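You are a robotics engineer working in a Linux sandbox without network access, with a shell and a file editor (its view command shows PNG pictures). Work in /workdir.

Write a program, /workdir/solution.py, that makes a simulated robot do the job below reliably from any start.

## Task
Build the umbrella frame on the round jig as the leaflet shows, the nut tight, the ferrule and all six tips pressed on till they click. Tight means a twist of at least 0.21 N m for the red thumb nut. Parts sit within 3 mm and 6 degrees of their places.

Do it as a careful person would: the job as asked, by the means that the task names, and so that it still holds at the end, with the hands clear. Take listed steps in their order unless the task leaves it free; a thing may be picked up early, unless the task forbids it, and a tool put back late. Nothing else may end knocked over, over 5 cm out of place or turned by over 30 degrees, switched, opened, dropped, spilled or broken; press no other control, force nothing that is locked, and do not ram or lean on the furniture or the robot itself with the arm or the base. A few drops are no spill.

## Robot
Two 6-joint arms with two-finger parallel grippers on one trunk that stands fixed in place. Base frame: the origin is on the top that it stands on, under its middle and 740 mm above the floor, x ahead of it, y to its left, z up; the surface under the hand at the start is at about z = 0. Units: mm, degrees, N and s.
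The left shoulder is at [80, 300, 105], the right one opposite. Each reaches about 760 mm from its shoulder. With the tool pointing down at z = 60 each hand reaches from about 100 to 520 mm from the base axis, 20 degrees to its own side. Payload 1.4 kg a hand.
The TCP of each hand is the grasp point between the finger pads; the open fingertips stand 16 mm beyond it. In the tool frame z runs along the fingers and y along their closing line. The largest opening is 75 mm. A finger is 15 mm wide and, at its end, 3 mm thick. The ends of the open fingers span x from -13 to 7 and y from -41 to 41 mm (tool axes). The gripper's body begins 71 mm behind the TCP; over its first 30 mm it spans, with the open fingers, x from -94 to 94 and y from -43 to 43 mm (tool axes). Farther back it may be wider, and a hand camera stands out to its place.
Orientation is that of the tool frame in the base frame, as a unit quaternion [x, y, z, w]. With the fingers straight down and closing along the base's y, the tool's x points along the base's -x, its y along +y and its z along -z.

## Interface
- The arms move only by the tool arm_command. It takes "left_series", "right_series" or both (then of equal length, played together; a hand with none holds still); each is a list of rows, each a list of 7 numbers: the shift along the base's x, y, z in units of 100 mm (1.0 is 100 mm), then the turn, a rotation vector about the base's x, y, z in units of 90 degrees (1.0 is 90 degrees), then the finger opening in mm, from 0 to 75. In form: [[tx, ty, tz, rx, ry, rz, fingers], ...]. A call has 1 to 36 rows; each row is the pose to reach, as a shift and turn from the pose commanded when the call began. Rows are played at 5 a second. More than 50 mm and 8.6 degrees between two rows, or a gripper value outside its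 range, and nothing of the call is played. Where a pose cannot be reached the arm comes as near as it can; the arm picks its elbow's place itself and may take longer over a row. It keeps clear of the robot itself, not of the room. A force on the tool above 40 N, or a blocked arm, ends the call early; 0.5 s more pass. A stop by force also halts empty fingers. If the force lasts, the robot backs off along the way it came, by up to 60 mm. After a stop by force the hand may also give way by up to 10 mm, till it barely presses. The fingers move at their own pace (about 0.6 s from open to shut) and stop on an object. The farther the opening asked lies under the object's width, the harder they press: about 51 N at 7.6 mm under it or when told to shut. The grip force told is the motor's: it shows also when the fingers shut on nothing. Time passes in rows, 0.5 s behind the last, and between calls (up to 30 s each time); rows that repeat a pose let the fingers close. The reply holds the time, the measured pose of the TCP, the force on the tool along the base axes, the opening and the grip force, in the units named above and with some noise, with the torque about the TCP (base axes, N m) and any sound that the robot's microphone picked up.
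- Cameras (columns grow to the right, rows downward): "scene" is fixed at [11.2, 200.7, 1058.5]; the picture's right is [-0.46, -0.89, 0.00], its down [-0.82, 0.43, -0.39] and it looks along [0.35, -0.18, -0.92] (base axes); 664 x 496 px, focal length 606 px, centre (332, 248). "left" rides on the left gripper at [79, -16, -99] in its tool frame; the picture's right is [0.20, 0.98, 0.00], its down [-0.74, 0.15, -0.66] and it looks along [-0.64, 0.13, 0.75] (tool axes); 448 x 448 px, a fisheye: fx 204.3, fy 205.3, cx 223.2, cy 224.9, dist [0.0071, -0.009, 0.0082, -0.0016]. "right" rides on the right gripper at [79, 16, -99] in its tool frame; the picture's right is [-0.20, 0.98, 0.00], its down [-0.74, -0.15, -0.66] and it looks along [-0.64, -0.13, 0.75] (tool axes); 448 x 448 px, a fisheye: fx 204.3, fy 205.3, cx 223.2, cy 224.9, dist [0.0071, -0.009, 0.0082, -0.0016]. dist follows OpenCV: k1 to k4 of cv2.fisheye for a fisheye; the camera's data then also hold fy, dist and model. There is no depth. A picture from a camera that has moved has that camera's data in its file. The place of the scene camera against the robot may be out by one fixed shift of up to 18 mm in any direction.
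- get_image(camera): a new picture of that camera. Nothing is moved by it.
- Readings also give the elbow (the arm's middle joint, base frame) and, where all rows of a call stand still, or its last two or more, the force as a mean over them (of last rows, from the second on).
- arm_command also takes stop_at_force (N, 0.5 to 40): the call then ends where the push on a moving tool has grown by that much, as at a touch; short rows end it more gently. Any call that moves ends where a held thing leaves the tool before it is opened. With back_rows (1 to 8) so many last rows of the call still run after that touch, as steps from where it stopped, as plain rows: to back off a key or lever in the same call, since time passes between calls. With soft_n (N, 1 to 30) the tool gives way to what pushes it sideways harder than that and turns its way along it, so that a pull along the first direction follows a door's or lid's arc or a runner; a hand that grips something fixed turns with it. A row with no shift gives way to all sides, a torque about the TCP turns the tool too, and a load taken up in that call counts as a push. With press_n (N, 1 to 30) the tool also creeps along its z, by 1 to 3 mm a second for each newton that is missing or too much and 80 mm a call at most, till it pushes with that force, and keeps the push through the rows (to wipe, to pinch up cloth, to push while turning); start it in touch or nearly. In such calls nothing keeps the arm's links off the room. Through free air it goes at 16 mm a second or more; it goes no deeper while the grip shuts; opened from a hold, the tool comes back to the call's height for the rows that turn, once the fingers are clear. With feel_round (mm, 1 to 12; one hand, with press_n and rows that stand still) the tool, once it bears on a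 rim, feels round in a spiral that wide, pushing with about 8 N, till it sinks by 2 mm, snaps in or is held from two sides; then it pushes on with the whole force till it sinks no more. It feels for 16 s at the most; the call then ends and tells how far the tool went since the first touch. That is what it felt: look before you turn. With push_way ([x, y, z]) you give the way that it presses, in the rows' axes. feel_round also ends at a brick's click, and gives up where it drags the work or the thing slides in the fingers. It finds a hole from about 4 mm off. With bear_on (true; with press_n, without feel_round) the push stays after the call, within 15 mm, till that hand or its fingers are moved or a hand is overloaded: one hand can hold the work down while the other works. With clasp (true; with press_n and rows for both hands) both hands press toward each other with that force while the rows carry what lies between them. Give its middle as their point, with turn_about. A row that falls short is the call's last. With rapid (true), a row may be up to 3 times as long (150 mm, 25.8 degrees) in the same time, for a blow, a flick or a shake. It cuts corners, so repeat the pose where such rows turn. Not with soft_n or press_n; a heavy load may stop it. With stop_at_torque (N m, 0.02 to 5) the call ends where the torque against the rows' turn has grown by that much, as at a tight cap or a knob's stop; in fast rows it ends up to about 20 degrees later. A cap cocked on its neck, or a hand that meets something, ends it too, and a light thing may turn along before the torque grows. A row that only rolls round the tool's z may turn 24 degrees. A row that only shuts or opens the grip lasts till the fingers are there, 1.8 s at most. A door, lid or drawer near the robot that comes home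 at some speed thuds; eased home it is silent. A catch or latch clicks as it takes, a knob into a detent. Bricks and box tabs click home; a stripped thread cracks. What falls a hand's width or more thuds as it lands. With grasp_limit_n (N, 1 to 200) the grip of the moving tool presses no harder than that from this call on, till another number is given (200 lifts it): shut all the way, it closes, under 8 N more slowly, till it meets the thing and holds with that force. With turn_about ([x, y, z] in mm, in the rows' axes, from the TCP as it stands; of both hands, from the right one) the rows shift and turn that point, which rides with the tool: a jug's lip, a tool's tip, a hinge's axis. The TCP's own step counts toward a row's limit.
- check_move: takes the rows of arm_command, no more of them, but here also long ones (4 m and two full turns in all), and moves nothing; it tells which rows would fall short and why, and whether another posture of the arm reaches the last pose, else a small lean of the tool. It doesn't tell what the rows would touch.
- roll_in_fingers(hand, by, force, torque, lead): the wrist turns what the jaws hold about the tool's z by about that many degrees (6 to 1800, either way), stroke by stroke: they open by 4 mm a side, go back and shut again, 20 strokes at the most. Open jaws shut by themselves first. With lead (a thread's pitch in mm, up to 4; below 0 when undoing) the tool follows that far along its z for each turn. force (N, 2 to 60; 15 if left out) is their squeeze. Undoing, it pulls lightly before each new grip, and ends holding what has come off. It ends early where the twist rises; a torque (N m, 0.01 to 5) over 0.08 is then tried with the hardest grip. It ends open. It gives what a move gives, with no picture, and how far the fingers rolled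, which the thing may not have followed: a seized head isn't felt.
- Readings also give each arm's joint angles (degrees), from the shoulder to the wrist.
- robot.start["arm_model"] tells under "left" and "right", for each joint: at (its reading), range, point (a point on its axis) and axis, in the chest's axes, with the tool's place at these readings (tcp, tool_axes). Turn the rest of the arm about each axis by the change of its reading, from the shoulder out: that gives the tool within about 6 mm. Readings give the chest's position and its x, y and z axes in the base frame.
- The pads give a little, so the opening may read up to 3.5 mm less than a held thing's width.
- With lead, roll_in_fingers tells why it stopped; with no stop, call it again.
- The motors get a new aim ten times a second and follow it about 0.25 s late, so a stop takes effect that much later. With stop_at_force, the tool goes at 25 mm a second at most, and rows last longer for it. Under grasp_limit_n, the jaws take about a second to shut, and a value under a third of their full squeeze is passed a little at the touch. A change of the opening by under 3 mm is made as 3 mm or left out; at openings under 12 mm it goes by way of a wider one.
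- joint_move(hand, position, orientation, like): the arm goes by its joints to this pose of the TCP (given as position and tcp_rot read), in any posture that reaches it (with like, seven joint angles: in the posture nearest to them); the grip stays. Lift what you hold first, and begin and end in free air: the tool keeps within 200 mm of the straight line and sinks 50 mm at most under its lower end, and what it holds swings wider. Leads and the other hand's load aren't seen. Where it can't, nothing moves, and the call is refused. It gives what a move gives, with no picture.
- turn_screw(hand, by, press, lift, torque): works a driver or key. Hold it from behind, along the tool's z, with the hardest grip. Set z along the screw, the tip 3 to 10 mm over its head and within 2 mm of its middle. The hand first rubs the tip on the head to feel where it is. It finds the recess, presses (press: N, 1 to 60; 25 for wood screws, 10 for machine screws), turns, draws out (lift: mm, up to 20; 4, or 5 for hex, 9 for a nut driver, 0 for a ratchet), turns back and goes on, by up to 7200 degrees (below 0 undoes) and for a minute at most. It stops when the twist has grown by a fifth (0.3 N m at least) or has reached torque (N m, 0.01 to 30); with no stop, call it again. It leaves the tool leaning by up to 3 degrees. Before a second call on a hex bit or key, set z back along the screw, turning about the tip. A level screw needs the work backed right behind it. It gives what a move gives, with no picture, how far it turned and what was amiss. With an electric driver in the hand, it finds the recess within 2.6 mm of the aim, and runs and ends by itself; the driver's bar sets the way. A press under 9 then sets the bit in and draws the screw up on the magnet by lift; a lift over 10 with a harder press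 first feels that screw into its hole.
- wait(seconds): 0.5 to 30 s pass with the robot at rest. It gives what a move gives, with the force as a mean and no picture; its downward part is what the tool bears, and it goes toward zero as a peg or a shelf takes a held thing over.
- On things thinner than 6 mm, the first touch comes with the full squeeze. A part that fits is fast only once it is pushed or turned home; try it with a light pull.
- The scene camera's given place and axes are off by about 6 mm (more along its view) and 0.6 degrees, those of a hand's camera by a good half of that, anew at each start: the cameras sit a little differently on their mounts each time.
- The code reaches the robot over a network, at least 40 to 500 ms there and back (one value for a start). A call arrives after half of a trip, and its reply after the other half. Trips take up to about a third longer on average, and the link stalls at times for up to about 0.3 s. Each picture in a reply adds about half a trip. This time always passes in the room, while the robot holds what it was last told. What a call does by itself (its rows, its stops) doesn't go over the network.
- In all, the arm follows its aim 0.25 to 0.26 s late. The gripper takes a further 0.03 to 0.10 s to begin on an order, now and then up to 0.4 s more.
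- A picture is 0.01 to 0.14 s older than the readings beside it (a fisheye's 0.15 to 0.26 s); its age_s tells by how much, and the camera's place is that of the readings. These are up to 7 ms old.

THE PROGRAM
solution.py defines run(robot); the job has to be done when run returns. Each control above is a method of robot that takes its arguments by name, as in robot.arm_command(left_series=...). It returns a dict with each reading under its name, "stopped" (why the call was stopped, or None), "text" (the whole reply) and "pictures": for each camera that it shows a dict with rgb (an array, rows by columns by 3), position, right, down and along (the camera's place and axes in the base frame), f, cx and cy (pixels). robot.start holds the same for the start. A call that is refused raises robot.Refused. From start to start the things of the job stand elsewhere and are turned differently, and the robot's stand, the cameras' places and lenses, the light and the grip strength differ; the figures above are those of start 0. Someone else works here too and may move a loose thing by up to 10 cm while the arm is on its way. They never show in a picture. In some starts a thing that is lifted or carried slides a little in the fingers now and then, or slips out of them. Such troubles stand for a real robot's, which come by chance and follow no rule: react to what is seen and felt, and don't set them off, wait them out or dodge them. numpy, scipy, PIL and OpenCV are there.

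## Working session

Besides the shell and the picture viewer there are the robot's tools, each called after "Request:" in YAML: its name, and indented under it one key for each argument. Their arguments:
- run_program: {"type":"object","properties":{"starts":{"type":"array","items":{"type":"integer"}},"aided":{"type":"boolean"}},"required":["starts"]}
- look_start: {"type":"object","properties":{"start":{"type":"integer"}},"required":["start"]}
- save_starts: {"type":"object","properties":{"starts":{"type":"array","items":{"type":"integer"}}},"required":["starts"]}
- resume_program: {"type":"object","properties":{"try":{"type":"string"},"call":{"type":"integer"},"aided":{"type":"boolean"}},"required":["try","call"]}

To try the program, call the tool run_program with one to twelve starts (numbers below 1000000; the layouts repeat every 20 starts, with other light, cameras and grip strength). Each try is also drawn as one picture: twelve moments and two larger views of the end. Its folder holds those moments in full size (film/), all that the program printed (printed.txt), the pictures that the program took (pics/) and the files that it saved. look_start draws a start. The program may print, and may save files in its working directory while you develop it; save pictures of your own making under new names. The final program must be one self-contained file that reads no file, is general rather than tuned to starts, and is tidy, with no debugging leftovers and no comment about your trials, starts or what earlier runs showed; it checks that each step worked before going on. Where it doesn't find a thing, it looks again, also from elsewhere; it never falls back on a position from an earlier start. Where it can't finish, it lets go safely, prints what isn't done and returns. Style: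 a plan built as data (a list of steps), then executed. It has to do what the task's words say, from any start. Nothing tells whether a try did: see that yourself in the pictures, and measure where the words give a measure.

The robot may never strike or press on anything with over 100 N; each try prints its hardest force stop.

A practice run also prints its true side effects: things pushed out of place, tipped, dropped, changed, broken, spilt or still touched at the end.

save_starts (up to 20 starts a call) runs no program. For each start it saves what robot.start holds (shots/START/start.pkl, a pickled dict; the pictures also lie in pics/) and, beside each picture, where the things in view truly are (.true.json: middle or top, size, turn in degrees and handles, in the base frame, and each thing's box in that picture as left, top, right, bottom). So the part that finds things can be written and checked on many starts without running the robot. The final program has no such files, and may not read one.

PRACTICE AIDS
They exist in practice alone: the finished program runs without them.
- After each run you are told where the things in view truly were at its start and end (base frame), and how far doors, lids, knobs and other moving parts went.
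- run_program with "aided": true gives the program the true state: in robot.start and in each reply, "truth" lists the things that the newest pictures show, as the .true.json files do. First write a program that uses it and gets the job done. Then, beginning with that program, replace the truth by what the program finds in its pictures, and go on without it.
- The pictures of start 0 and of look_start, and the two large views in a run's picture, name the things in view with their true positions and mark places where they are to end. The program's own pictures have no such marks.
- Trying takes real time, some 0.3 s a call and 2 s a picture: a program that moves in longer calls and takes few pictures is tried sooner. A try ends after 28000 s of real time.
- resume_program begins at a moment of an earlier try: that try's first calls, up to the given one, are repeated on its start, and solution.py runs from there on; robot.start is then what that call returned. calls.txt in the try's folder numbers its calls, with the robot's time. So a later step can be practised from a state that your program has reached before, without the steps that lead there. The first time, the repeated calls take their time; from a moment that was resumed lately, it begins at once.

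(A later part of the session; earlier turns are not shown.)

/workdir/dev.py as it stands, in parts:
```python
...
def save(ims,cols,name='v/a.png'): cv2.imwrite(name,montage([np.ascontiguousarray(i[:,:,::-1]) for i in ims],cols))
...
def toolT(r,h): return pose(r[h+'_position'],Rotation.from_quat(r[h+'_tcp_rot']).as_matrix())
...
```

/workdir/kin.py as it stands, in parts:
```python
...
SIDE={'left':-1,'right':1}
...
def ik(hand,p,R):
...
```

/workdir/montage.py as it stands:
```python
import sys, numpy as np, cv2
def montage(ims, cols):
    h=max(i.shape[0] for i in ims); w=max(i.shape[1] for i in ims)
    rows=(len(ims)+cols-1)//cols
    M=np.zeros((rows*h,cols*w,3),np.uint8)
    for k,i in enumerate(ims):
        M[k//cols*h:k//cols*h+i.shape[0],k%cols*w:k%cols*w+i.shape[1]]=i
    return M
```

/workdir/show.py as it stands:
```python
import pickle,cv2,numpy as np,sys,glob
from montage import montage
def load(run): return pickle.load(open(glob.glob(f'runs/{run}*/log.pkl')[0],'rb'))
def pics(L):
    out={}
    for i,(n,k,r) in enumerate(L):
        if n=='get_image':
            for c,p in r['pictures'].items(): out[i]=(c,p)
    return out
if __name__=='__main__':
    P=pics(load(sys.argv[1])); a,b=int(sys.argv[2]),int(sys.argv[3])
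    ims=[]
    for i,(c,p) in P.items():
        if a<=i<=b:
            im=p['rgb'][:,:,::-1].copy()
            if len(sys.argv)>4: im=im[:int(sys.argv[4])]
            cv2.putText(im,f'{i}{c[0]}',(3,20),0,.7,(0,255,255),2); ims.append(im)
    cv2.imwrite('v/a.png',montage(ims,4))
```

View /workdir/v/a.png

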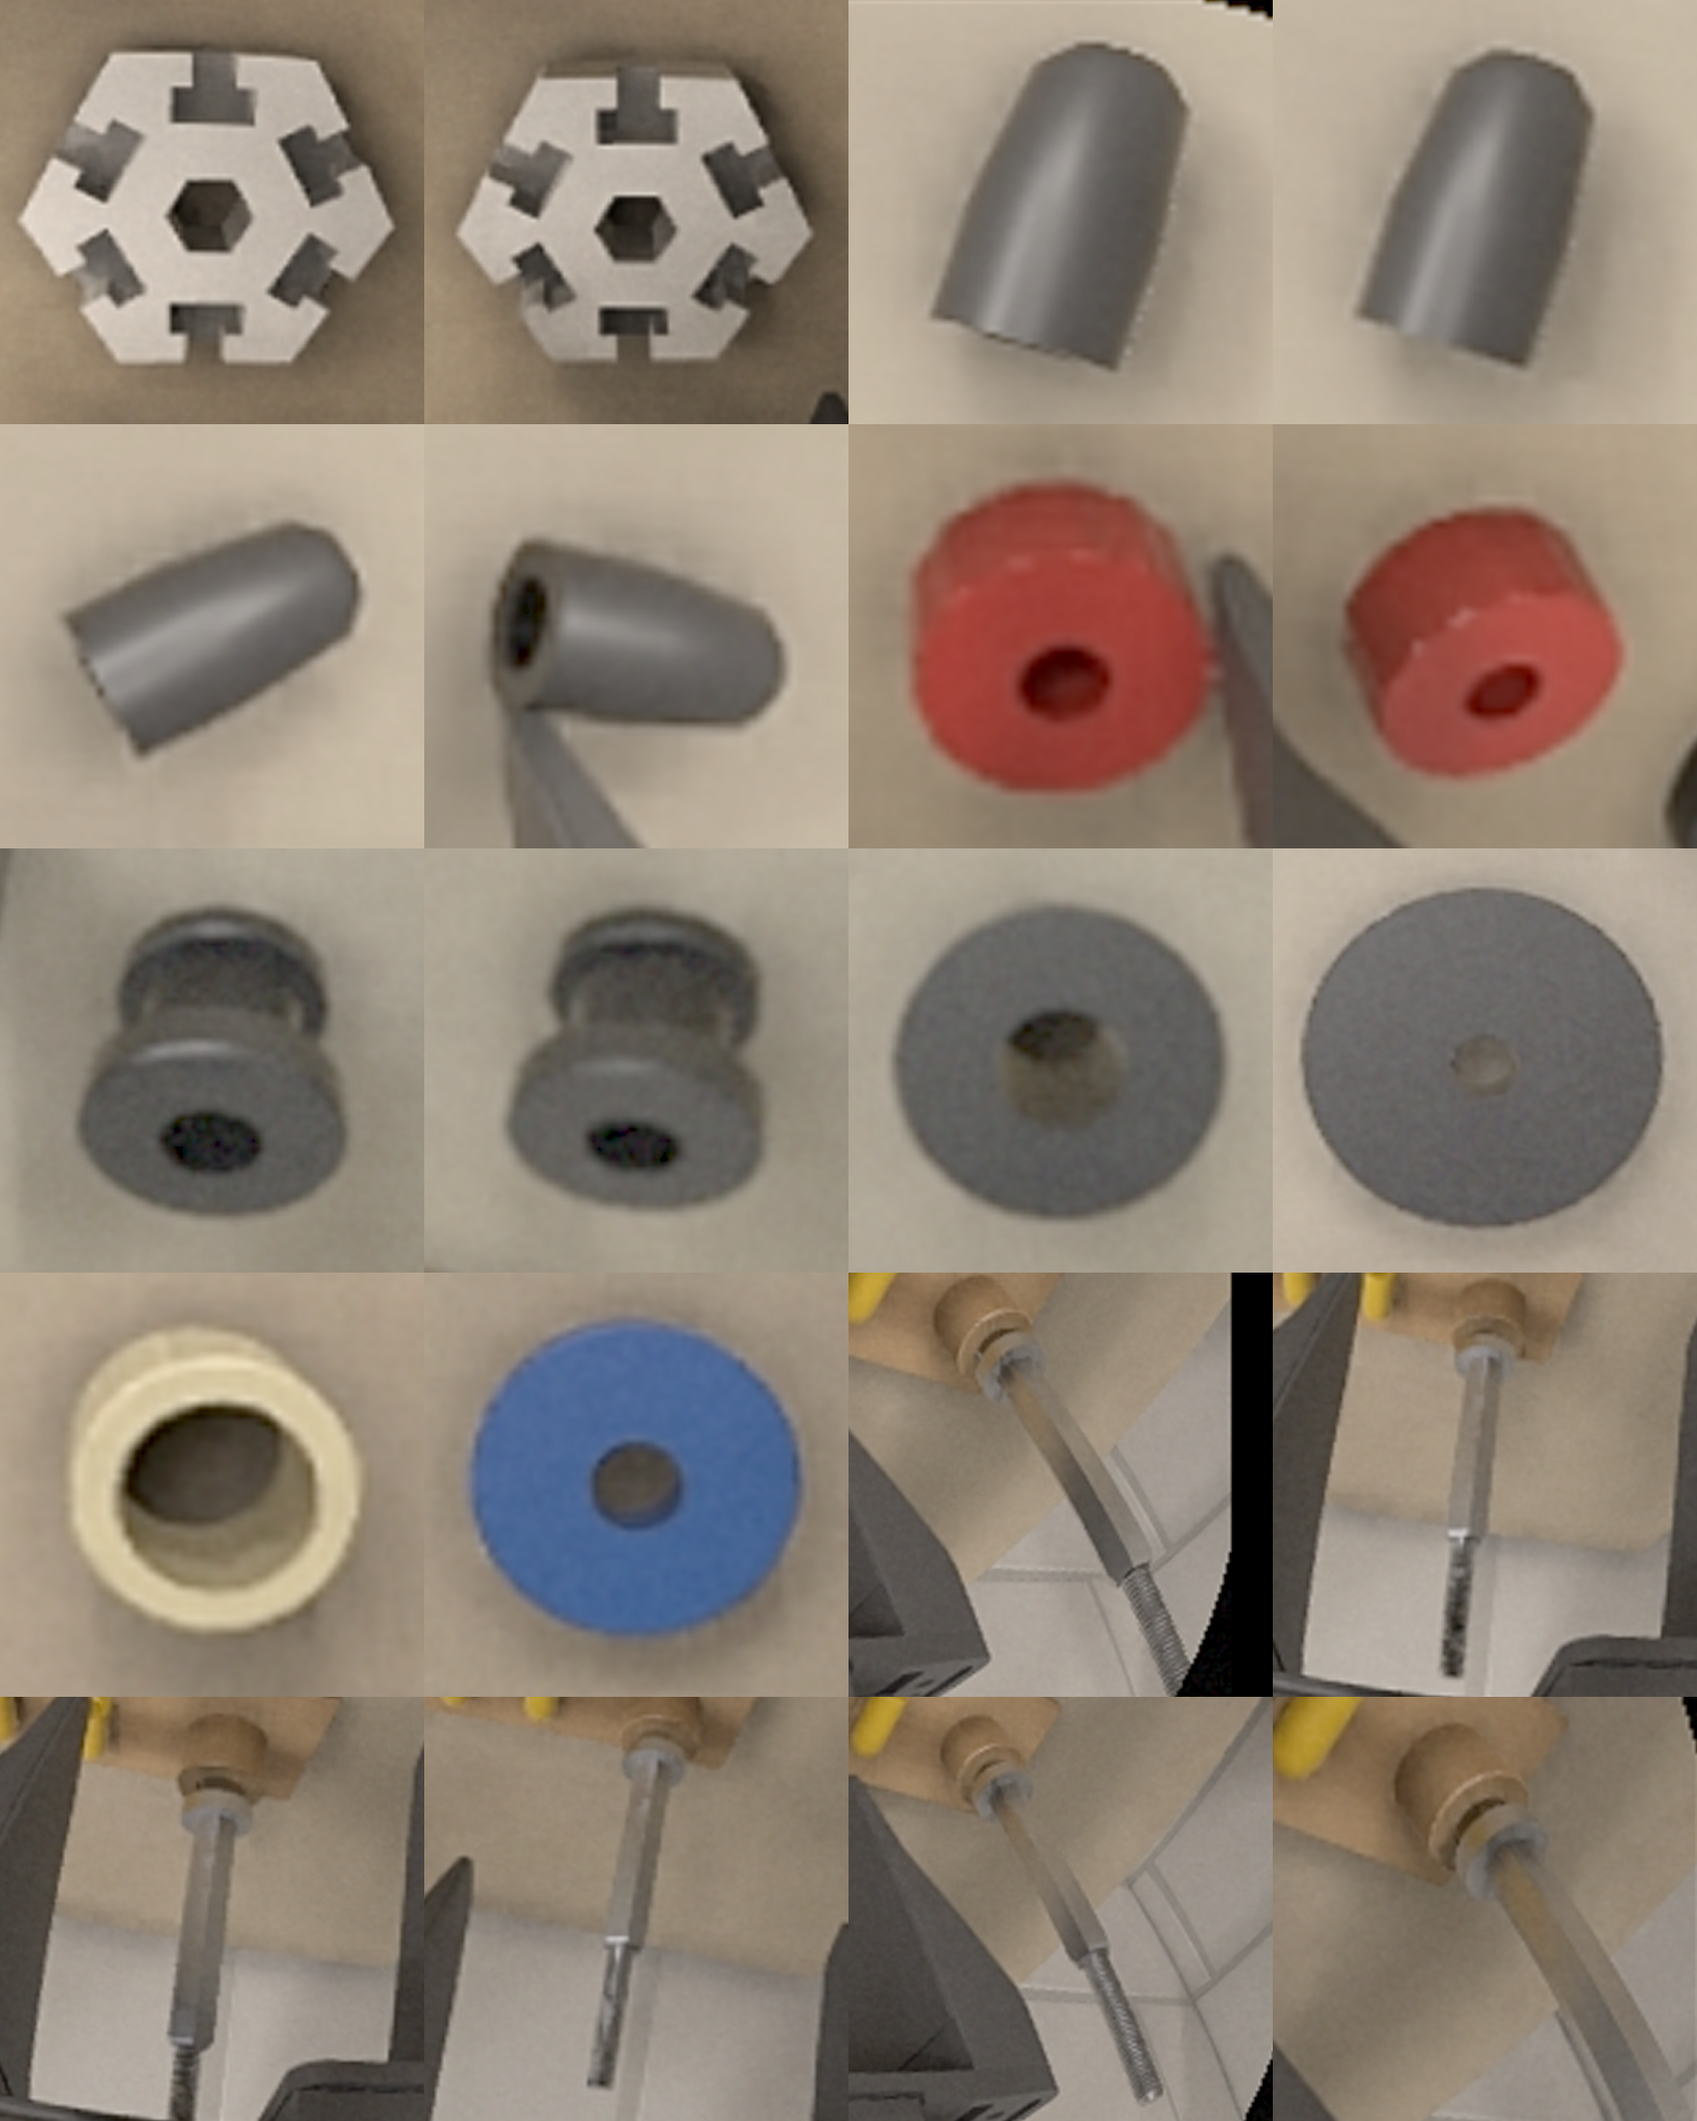

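```bash
cd /workdir; export OMP_NUM_THREADS=1; timeout 300 python3 kin2.py | cut -c1-230; head -30 runs/008_start0/calls.txt | cut -c1-200; python3 - <<'E'
from dev import *
from kin import *
L=load('008_start0')
print(L[1][2]['text'][:1500])
# joint-level lag
from collections import defaultdict
cmd={h:toolT(L[0][2],h) for h in SIDE}; prev={h:None for h in SIDE}; out=defaultdict(list)
for i,(n,k,r) in enumerate(L):
    if n!='arm_command': continue
    for h in SIDE:
        if h+'_series' in k:
            row=np.array(k[h+'_series'][-1]); T=cmd[h].copy(); T[:3,3]+=row[:3]*100; T[:3,:3]=Rot.from_rotvec(row[3:6]*90,degrees=True).as_matrix()@T[:3,:3]; cmd[h]=T
            if r['stopped']: cmd[h]=toolT(r,h); continue
            qc=ik(h,T[:3,3],T[:3,:3]); M=toolT(r,h); qr=ik(h,M[:3,3],M[:3,:3])
            if prev[h] is not None and qr is not None and qc is not None: out[h].append(np.r_[i,qc-prev[h][0],qr-prev[h][1],qc-qr])
            prev[h]=(qc,qr)
for h in SIDE:
    A=np.array(out[h]); big=A[abs(A[:,1:7]).max(1)>3]
    print(h,len(A),len(big))
    for j in range(6):
        p=big[big[:,1+j]>2,13+j]; m=big[big[:,1+j]<-2,13+j]
        print(j+1,'+ %.2f(%.2f)  - %.2f(%.2f)'%(p.mean(),p.std(),m.mean(),m.std()))
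print(np.array(out['right'])[36:70][:,[0,1,2,3,4,7,8,9,10,13,14,15,16]])
E
```

```text
008_start0 rms L [2.98 1.88 2.15 0.35 0.41 0.15] R [2.02 3.17 1.34 0.34 0.47 0.18] scale 1.72 z 8.79
008_start0 rms L [1.01 0.71 1.03 0.13 0.14 0.14] R [0.63 0.95 0.9  0.15 0.43 0.14] scale 2.68 z 0.80
   mount [ 5.22 -2.02 -1.99 -0.08 -0.35  0.03] par [-0.34  0.3  -0.14  0.8  -0.13 -2.84]
   mount [ 0.66 -0.25  3.6  -0.08 -0.31 -0.01] par [-0.22 -0.17  0.32  0.42  0.32 -1.59]
008_start0 rms L [1.02 0.7  1.07 0.13 0.14 0.13] R [0.57 0.97 0.82 0.14 0.45 0.15] scale 2.41 z 0.38
   mount [ 4.78 -2.22 -1.01 -0.08 -0.32  0.03] par [-0.25  0.18 -0.68  0.57 -0.07 -2.81  0.03  0.1   0.26 -0.22  1.85]
   mount [ 0.39 -0.22  2.86 -0.08 -0.31 -0.01] par [-0.26 -0.36  0.98 -0.08  0.31 -1.6   0.01 -0.02  0.08 -0.4   1.1 ]
008_start0 rms L [0.98 0.72 1.06 0.13 0.16 0.13] R [0.57 0.84 0.74 0.14 0.47 0.15] scale 2.46 z 0.38
   mount [ 5.01 -2.27 -1.4  -0.06 -0.33  0.02] par [-0.31  0.07 -0.57  0.54 -0.08 -2.83  0.04  0.1   0.24 -0.63  0.03  0.02  0.12  0.27]
   mount [ 0.36 -0.23  3.06 -0.06 -0.32 -0.01] par [-0.18 -0.25  0.75 -0.01  0.32 -1.57  0.01 -0.    0.08 -1.4   0.03  0.02  0.23  0.2 ]
008_start0 rms L [0.99 0.71 1.08 0.13 0.15 0.14] R [0.59 0.9  0.89 0.14 0.45 0.15] scale 2.50 z -0.40
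   mount [ 4.67 -2.18 -2.09 -0.12 -0.32  0.03] par [-0.11  1.36 -2.39 -0.01 -0.05 -2.81 -0.09  0.44  0.36 -1.61 -0.64 -0.14  0.96  0.1   0.79 -0.61 -0.03]
   mount [ 0.65 -0.12  2.59 -0.09 -0.32 -0.01] par [-0.4  -0.88  2.86 -0.25  0.33 -1.66  0.08 -0.31  0.16  0.17  0.46 -0.03 -0.08  0.38 -0.12  0.28 -0.04]
008_start18 rms L [3.67 2.33 1.46 0.57 0.35 0.16] R [3.87 4.41 2.98 0.74 0.98 0.46] scale 2.18 z 16.81
008_start18 rms L [0.63 0.56 0.76 0.58 0.13 0.11] R [0.42 0.77 0.39 0.1  0.09 0.12] scale 2.50 z 5.25
   mount [-1.7   1.04 -0.72 -0.11  0.22 -0.02] par [ 0.28  0.4  -1.24  1.72  0.05  0.23]
   mount [ 1.45 -1.26 -3.46 -0.14 -0.58  0.02] par [ 0.04 -0.04 -0.83  2.26  1.76  1.12]
008_start18 rms L [0.61 0.55 0.72 0.59 0.14 0.12] R [0.36 0.71 0.23 0.09 0.06 0.12] scale 2.39 z 3.80
   mount [-1.82  1.02  0.87 -0.1   0.24 -0.02] par [ 0.35  0.1  -1.29  1.58  0.05  0.25  0.03  0.04  0.19  0.32  2.93]
   mount [ 1.09 -1.22 -2.58 -0.16 -0.54  0.03] par [ 0.06 -0.71 -0.94  1.87  1.78  1.18  0.04  0.14  0.08  0.16  2.43]
008_start18 rms L [0.62 0.54 0.72 0.59 0.14 0.12] R [0.35 0.68 0.24 0.09 0.05 0.13] scale 2.39 z 3.88
   mount [-1.79  1.01  0.85 -0.1   0.24 -0.02] par [ 0.37  0.13 -1.33  0.8   0.05  0.26  0.03  0.04  0.19  0.25  0.02  0.79  0.01  0.29]
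   mount [ 1.11 -1.21 -2.63 -0.16 -0.54  0.03] par [ 0.06 -0.73 -0.95  0.95  1.78  1.18  0.05  0.14  0.08 -0.08  0.01  0.95  0.04  0.25]
008_start18 rms L [0.59 0.54 0.7  0.58 0.13 0.11] R [0.33 0.69 0.23 0.09 0.06 0.13] scale 2.24 z 4.35
   mount [-1.91  1.09  0.77 -0.11  0.26 -0.02] par [ 0.39 -0.23 -1.14  1.68  0.06  0.27  0.06  0.02  0.02  1.39 -0.31 -0.12 -0.53 -0.24 -0.27  0.49 -0.07]
   mount [ 0.93 -1.23 -2.26 -0.16 -0.54  0.03] par [ 0.08 -0.7  -0.81  2.02  1.78  1.18  0.05  0.09  0.06 -0.09  1.07 -0.08 -0.05  0.01 -0.13 -0.17 -0.03]
1 1.8 s arm_command
2 3.8 s arm_command
3 5.9 s arm_command
4 8.1 s arm_command
5 41.4 s arm_command
6 42.0 s get_image
7 45.1 s arm_command
8 45.6 s get_image
9 50.4 s arm_command
10 51.0 s get_image
11 54.7 s arm_command
12 55.2 s get_image
13 58.6 s arm_command
14 59.1 s get_image
15 63.8 s arm_command
16 64.2 s get_image
17 66.8 s arm_command
18 67.3 s get_image
19 69.7 s arm_command
20 70.2 s get_image
21 72.6 s arm_command
22 73.0 s get_image
23 79.5 s arm_command
24 80.0 s get_image
25 83.2 s arm_command
26 83.7 s get_image
27 87.1 s arm_command
28 87.5 s get_image
29 90.2 s arm_command
30 90.6 s get_image
clock: 1.8
left_position: [331.0, 298.2, 184.2]
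left_tcp_rot: [0.0, 0.998, 0.0, 0.068]
left_ft_force: [2.9, 0.2, 2.3]
left_moment: [-0.03, 0.03, -0.05]
left_grip_width: 75.0
left_grasp_force: 0.0
left_joint angles: [0.4, 3.7, 0.0, 86.3, 82.2, 90.0, 0.3]
left_elbow: [96.8, 299.9, 368.0]
right_position: [397.7, -296.5, 117.6]
right_tcp_rot: [0.0, 1.0, 0.002, -0.018]
right_ft_force: [0.5, 0.2, 0.0]
right_moment: [0.0, 0.01, -0.02]
right_grip_width: 75.0
right_grasp_force: 0.0
right_joint angles: [0.4, 26.7, 0.0, 73.6, 81.8, 89.7, 0.4]
right_elbow: [199.1, -299.0, 341.3]
left joints allow a turn about the tool's z of: [120.0, -120.0]
chest position: [-0.1, 0.2, 105.1]
chest axes: [[1.0, 0.0, 0.0], [0.0, 1.0, 0.0], [0.0, 0.0, 1.0]]
left 83 52
1 + 0.20(0.17)  - -0.12(0.30)
2 + 0.17(0.24)  - -0.25(0.22)
3 + 0.33(0.22)  - -0.26(0.38)
4 + 0.21(0.22)  - -0.27(0.24)
5 + 0.22(0.20)  - -0.22(0.19)
6 + 0.28(0.27)  - -0.08(0.33)
right 83 51
1 + 0.20(0.15)  - -0.11(0.20)
2 + 0.19(0.19)  - -0.20(0.15)
3 + 0.27(0.28)  - -0.18(0.27)
4 + 0.16(0.25)  - -0.28(0.20)
5 + 0.24(0.15)  - -0.23(0.18)
6 + 0.16(0.16)  - -0.19(0.22)
[[216.    -1.12   1.74  -1.01  -0.01  -0.75   1.63  -0.99  -0.01  -0.26   0.29  -0.41   0.33]
 [217.    -0.    -1.79  18.92 -17.13  -0.31  -1.61  18.05 -16.38   0.05   0.11   0.45  -0.42]
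 [219.     0.     1.79 -18.92  17.13   0.05   1.86 -18.91  17.39  -0.01   0.04   0.45  -0.68]
 [220.    -0.55  -2.46   1.66   0.68  -0.39  -1.99   1.14   0.5   -0.17  -0.43   0.97  -0.5 ]
 [221.     0.    -2.07  18.88 -16.8    0.05  -2.56  19.36 -16.62  -0.22   0.06   0.48  -0.68]
 [223.     0.     2.07 -18.88  16.8    0.04   2.44 -18.5   16.06  -0.26  -0.31   0.1    0.07]
 [224.     0.     2.37  -1.34  -1.14   0.11   2.1   -0.91  -1.15  -0.36  -0.04  -0.32   0.08]
 [225.    -0.    -1.74  18.38 -16.65  -0.12  -1.89  17.97 -16.3   -0.25   0.12   0.09  -0.27]
 [227.     0.     1.74 -18.38  16.65  -0.08   1.62 -17.81  16.21  -0.17   0.24  -0.48   0.16]
 [228.     3.49  -0.93   0.46   1.99   3.19  -0.46   0.03   2.06   0.14  -0.23  -0.05   0.09]
 [229.     0.    -1.87  19.   -17.14   0.04  -1.44  18.36 -16.94   0.1   -0.65   0.59  -0.11]
 [231.     0.     1.87 -19.    17.14   0.02   1.56 -18.26  16.81   0.08  -0.34  -0.15   0.22]
 [232.    -3.97   0.94  -0.62  -0.81  -3.51   0.46  -0.48  -0.6   -0.39   0.14  -0.29   0.01]
 [233.    -0.    -1.64  20.64 -19.    -0.01  -0.82  19.69 -18.99  -0.38  -0.67   0.65   0.  ]
 [235.     0.     1.64 -20.64  19.    -0.89   0.94 -19.88  19.     0.51   0.02  -0.1    0.01]
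 [236.    36.6   25.74 -22.96 -19.82  36.73  25.6  -22.9  -19.43   0.38   0.16  -0.16  -0.38]
 [238.    -0.11   0.17  -0.19   0.02  -0.06   0.54  -0.64   0.25   0.33  -0.21   0.28  -0.61]
 [240.    -0.11   0.17  -0.19   0.02  -0.07   0.06  -0.18  -0.16   0.29  -0.1    0.27  -0.43]
 [242.    -0.11   0.17  -0.19   0.02   0.01   0.02  -0.05   0.03   0.16   0.05   0.12  -0.43]
 [244.    -0.11   0.17  -0.2    0.02   0.03   0.27  -0.3   -0.07   0.02  -0.05   0.22  -0.33]
 [246.    -0.11   0.17  -0.2    0.03  -0.1    0.2   -0.27   0.08   0.01  -0.07   0.3   -0.39]
 [248.     0.11  -0.17   0.2   -0.03   0.04  -0.1    0.12  -0.13   0.08  -0.15   0.37  -0.28]
 [250.     0.11  -0.17   0.2   -0.02   0.06  -0.02   0.03  -0.     0.13  -0.3    0.54  -0.3 ]
 [252.     0.11  -0.17   0.19  -0.02   0.13   0.14   0.01   0.23   0.11  -0.6    0.73  -0.56]
 [254.     0.11  -0.17   0.19  -0.02   0.02  -0.2    0.21  -0.18   0.2   -0.57   0.7   -0.4 ]
 [256.     0.11  -0.17   0.19  -0.02   0.04  -0.04   0.21   0.08   0.27  -0.7    0.69  -0.5 ]
 [258.     0.13   0.15  -0.17   0.02   0.11   0.     0.02  -0.02   0.29  -0.55   0.5   -0.46]
 [260.     0.13   0.15  -0.17   0.02   0.15   0.04  -0.03  -0.02   0.27  -0.45   0.36  -0.42]
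 [262.     0.13   0.15  -0.17   0.02   0.24   0.06  -0.08   0.05   0.16  -0.36   0.27  -0.45]
 [264.     0.13   0.15  -0.17   0.02   0.1    0.06  -0.09   0.03   0.19  -0.27   0.19  -0.46]
 [266.     0.13   0.15  -0.17   0.02   0.1   -0.11  -0.04  -0.01   0.22  -0.01   0.06  -0.42]
 [268.    -0.13  -0.15   0.17  -0.02  -0.05   0.07  -0.08   0.06   0.14  -0.24   0.31  -0.5 ]
 [270.    -0.13  -0.15   0.17  -0.02   0.02  -0.     0.    -0.    -0.01  -0.38   0.47  -0.52]
 [272.    -0.13  -0.15   0.17  -0.02  -0.1    0.05  -0.15   0.09  -0.04  -0.58   0.79  -0.63]]
```

```bash
cd /workdir; rm -f v/a.png; python3 - <<'E'
from dev import *
import json,glob
for s in range(20):
    T={}
    for c in ('scene','left','right'):
        for t in json.load(open(f'shots/{s}/pics/000_{c}.true.json'))['things']: T[t['name'],tuple(t['centre'])]=t
    ribs=[t for (n,_),t in T.items() if n=='black rib']; tips=[t for (n,_),t in T.items() if n=='yellow tip']; sh=[t for (n,_),t in T.items() if 'shaft' in n]
    a=np.radians(ribs[0]['yaw']); u=np.array([np.cos(a),np.sin(a)]); v=np.array([u[1],-u[0]])
    P=np.array([t['centre'][:2] for t in ribs]); P=P[np.argsort(P@v)]; m=P.mean(0)
    line='%2d ribs %s yaw %s ax %s lat %s'%(s,m.round(),ribs[0]['yaw'],((P-m)@u).round(),((P-m)@v).round())
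    if sh: line+=' | shaft %s %s tips %s %s'%(sh[0]['centre'][:2],sh[0]['yaw'],sorted(int(np.hypot(*(np.array(t['centre'][:2])-sh[0]['centre'][:2]))) for t in tips),{t['yaw'] for t in tips})
    print(line)
ims=[]
for s in (1,4,5,8,12,15):
    d=pickle.load(open(f'shots/{s}/start.pkl','rb')); ims.append(d['pictures']['scene']['rgb'])
save(ims,3)
E
```

```text
 0 ribs [ 458. -271.] yaw 109.0 ax [ 3. -0. -3.  3. -0. -4.] lat [-95. -57. -19.  19.  57.  95.] | shaft [473.0, 346.0] -92.0 tips [45, 78, 111, 144] {-92.0}
 1 ribs [ 286. -235.] yaw 100.0 ax [ 4. -0. -3.  3.  0. -3.] lat [-95. -57. -19.  20.  57.  95.] | shaft [456.0, 440.0] -88.0 tips [45, 78, 111, 144] {-88.0}
 2 ribs [ 433. -368.] yaw 121.0 ax [ 3.  0. -3.  3.  0. -3.] lat [-95. -57. -19.  19.  57.  95.] | shaft [463.0, 322.0] -96.0 tips [45, 78, 110, 143] {-96.0}
 3 ribs [ 284. -392.] yaw 117.0 ax [ 3.  1. -3.  2. -0. -3.] lat [-95. -57. -19.  19.  57.  95.] | shaft [366.0, 216.0] -90.0 tips [45, 78, 111, 144] {-90.0}
 4 ribs [ 333. -352.] yaw 109.0 ax [ 4.  0. -3.  3. -1. -3.] lat [-95. -57. -19.  19.  57.  95.] | shaft [434.0, 383.0] -104.0 tips [45, 78, 111, 144] {-104.0}
 5 ribs [ 366. -303.] yaw 64.0 ax [ 3.  0. -3.  3.  0. -2.] lat [-95. -57. -19.  19.  57.  95.] | shaft [455.0, 350.0] -93.0 tips [45, 78, 110, 143] {-93.0}
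 6 ribs [ 349. -287.] yaw 91.0 ax [ 3. -1. -3.  3.  0. -2.] lat [-95. -57. -19.  19.  57.  95.] | shaft [378.0, 367.0] -80.0 tips [44, 77, 111, 143] {-80.0}
 7 ribs [ 364. -312.] yaw 89.0 ax [ 2.  0. -3.  3. -0. -2.] lat [-95. -57. -19.  19.  57.  95.] | shaft [454.0, 326.0] -91.0 tips [45, 78, 111, 144] {-91.0}
 8 ribs [ 375. -364.] yaw 121.0 ax [ 3. -0. -3.  3.  0. -3.] lat [-95. -57. -19.  19.  57.  95.] | shaft [436.0, 387.0] -98.0 tips [45, 78, 110, 144, 177] {-98.0}
 9 ribs [ 251. -417.] yaw 106.0 ax [ 3.  1. -3.  3. -1. -3.] lat [-95. -57. -19.  19.  57.  95.] | shaft [450.0, 328.0] -90.0 tips [45, 78, 111, 144] {-90.0}
10 ribs [ 302. -297.] yaw 119.0 ax [ 3.  0. -3.  3.  0. -4.] lat [-95. -56. -19.  19.  57.  95.] | shaft [372.0, 376.0] -79.0 tips [44, 78, 111, 143] {-79.0}
11 ribs [ 378. -349.] yaw 85.0 ax [ 3.  0. -3.  3.  0. -3.] lat [-95. -57. -18.  19.  57.  95.] | shaft [361.0, 350.0] -85.0 tips [45, 78, 111, 144] {-85.0}
12 ribs [ 303. -231.] yaw 75.0 ax [ 2.  0. -3.  3.  1. -3.] lat [-95. -57. -19.  19.  57.  95.] | shaft [405.0, 315.0] -97.0 tips [45, 77, 110, 143] {-97.0}
13 ribs [ 386. -249.] yaw 92.0 ax [ 3. -0. -3.  3. -0. -3.] lat [-95. -57. -19.  19.  57.  95.] | shaft [478.0, 363.0] -95.0 tips [45, 78, 111, 144] {-94.0}
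14 ribs [ 314. -350.] yaw 113.0 ax [ 3. -1. -3.  3. -0. -2.] lat [-95. -57. -19.  19.  57.  95.] | shaft [454.0, 277.0] -89.0 tips [45, 78, 111, 144] {-89.0}
15 ribs [ 305. -391.] yaw 88.0 ax [ 3.  0. -3.  3.  0. -3.] lat [-95. -57. -20.  19.  57.  94.] | shaft [450.0, 295.0] -90.0 tips [45, 78, 111, 144] {-90.0}
16 ribs [ 257. -442.] yaw 89.0 ax [ 3. -0. -3.  3.  0. -3.] lat [-95. -57. -19.  19.  57.  95.] | shaft [421.0, 209.0] -90.0 tips [45, 78, 111, 144] {-90.0}
17 ribs [ 358. -384.] yaw 88.0 ax [ 4.  0. -3.  3.  0. -4.] lat [-95. -57. -20.  19.  57.  95.] | shaft [453.0, 301.0] -91.0 tips [45, 78, 111, 144] {-91.0}
18 ribs [ 412. -260.] yaw 99.0 ax [ 2. -0. -3.  3.  0. -2.] lat [-95. -57. -19.  19.  57.  95.] | shaft [451.0, 462.0] -90.0 tips [45, 78, 111, 144, 177] {-90.0}
19 ribs [ 324. -355.] yaw 78.0 ax [ 3. -1. -3.  3.  0. -2.] lat [-95. -57. -19.  19.  57.  95.] | shaft [465.0, 302.0] -100.0 tips [45, 77, 111, 143] {-100.0}
```

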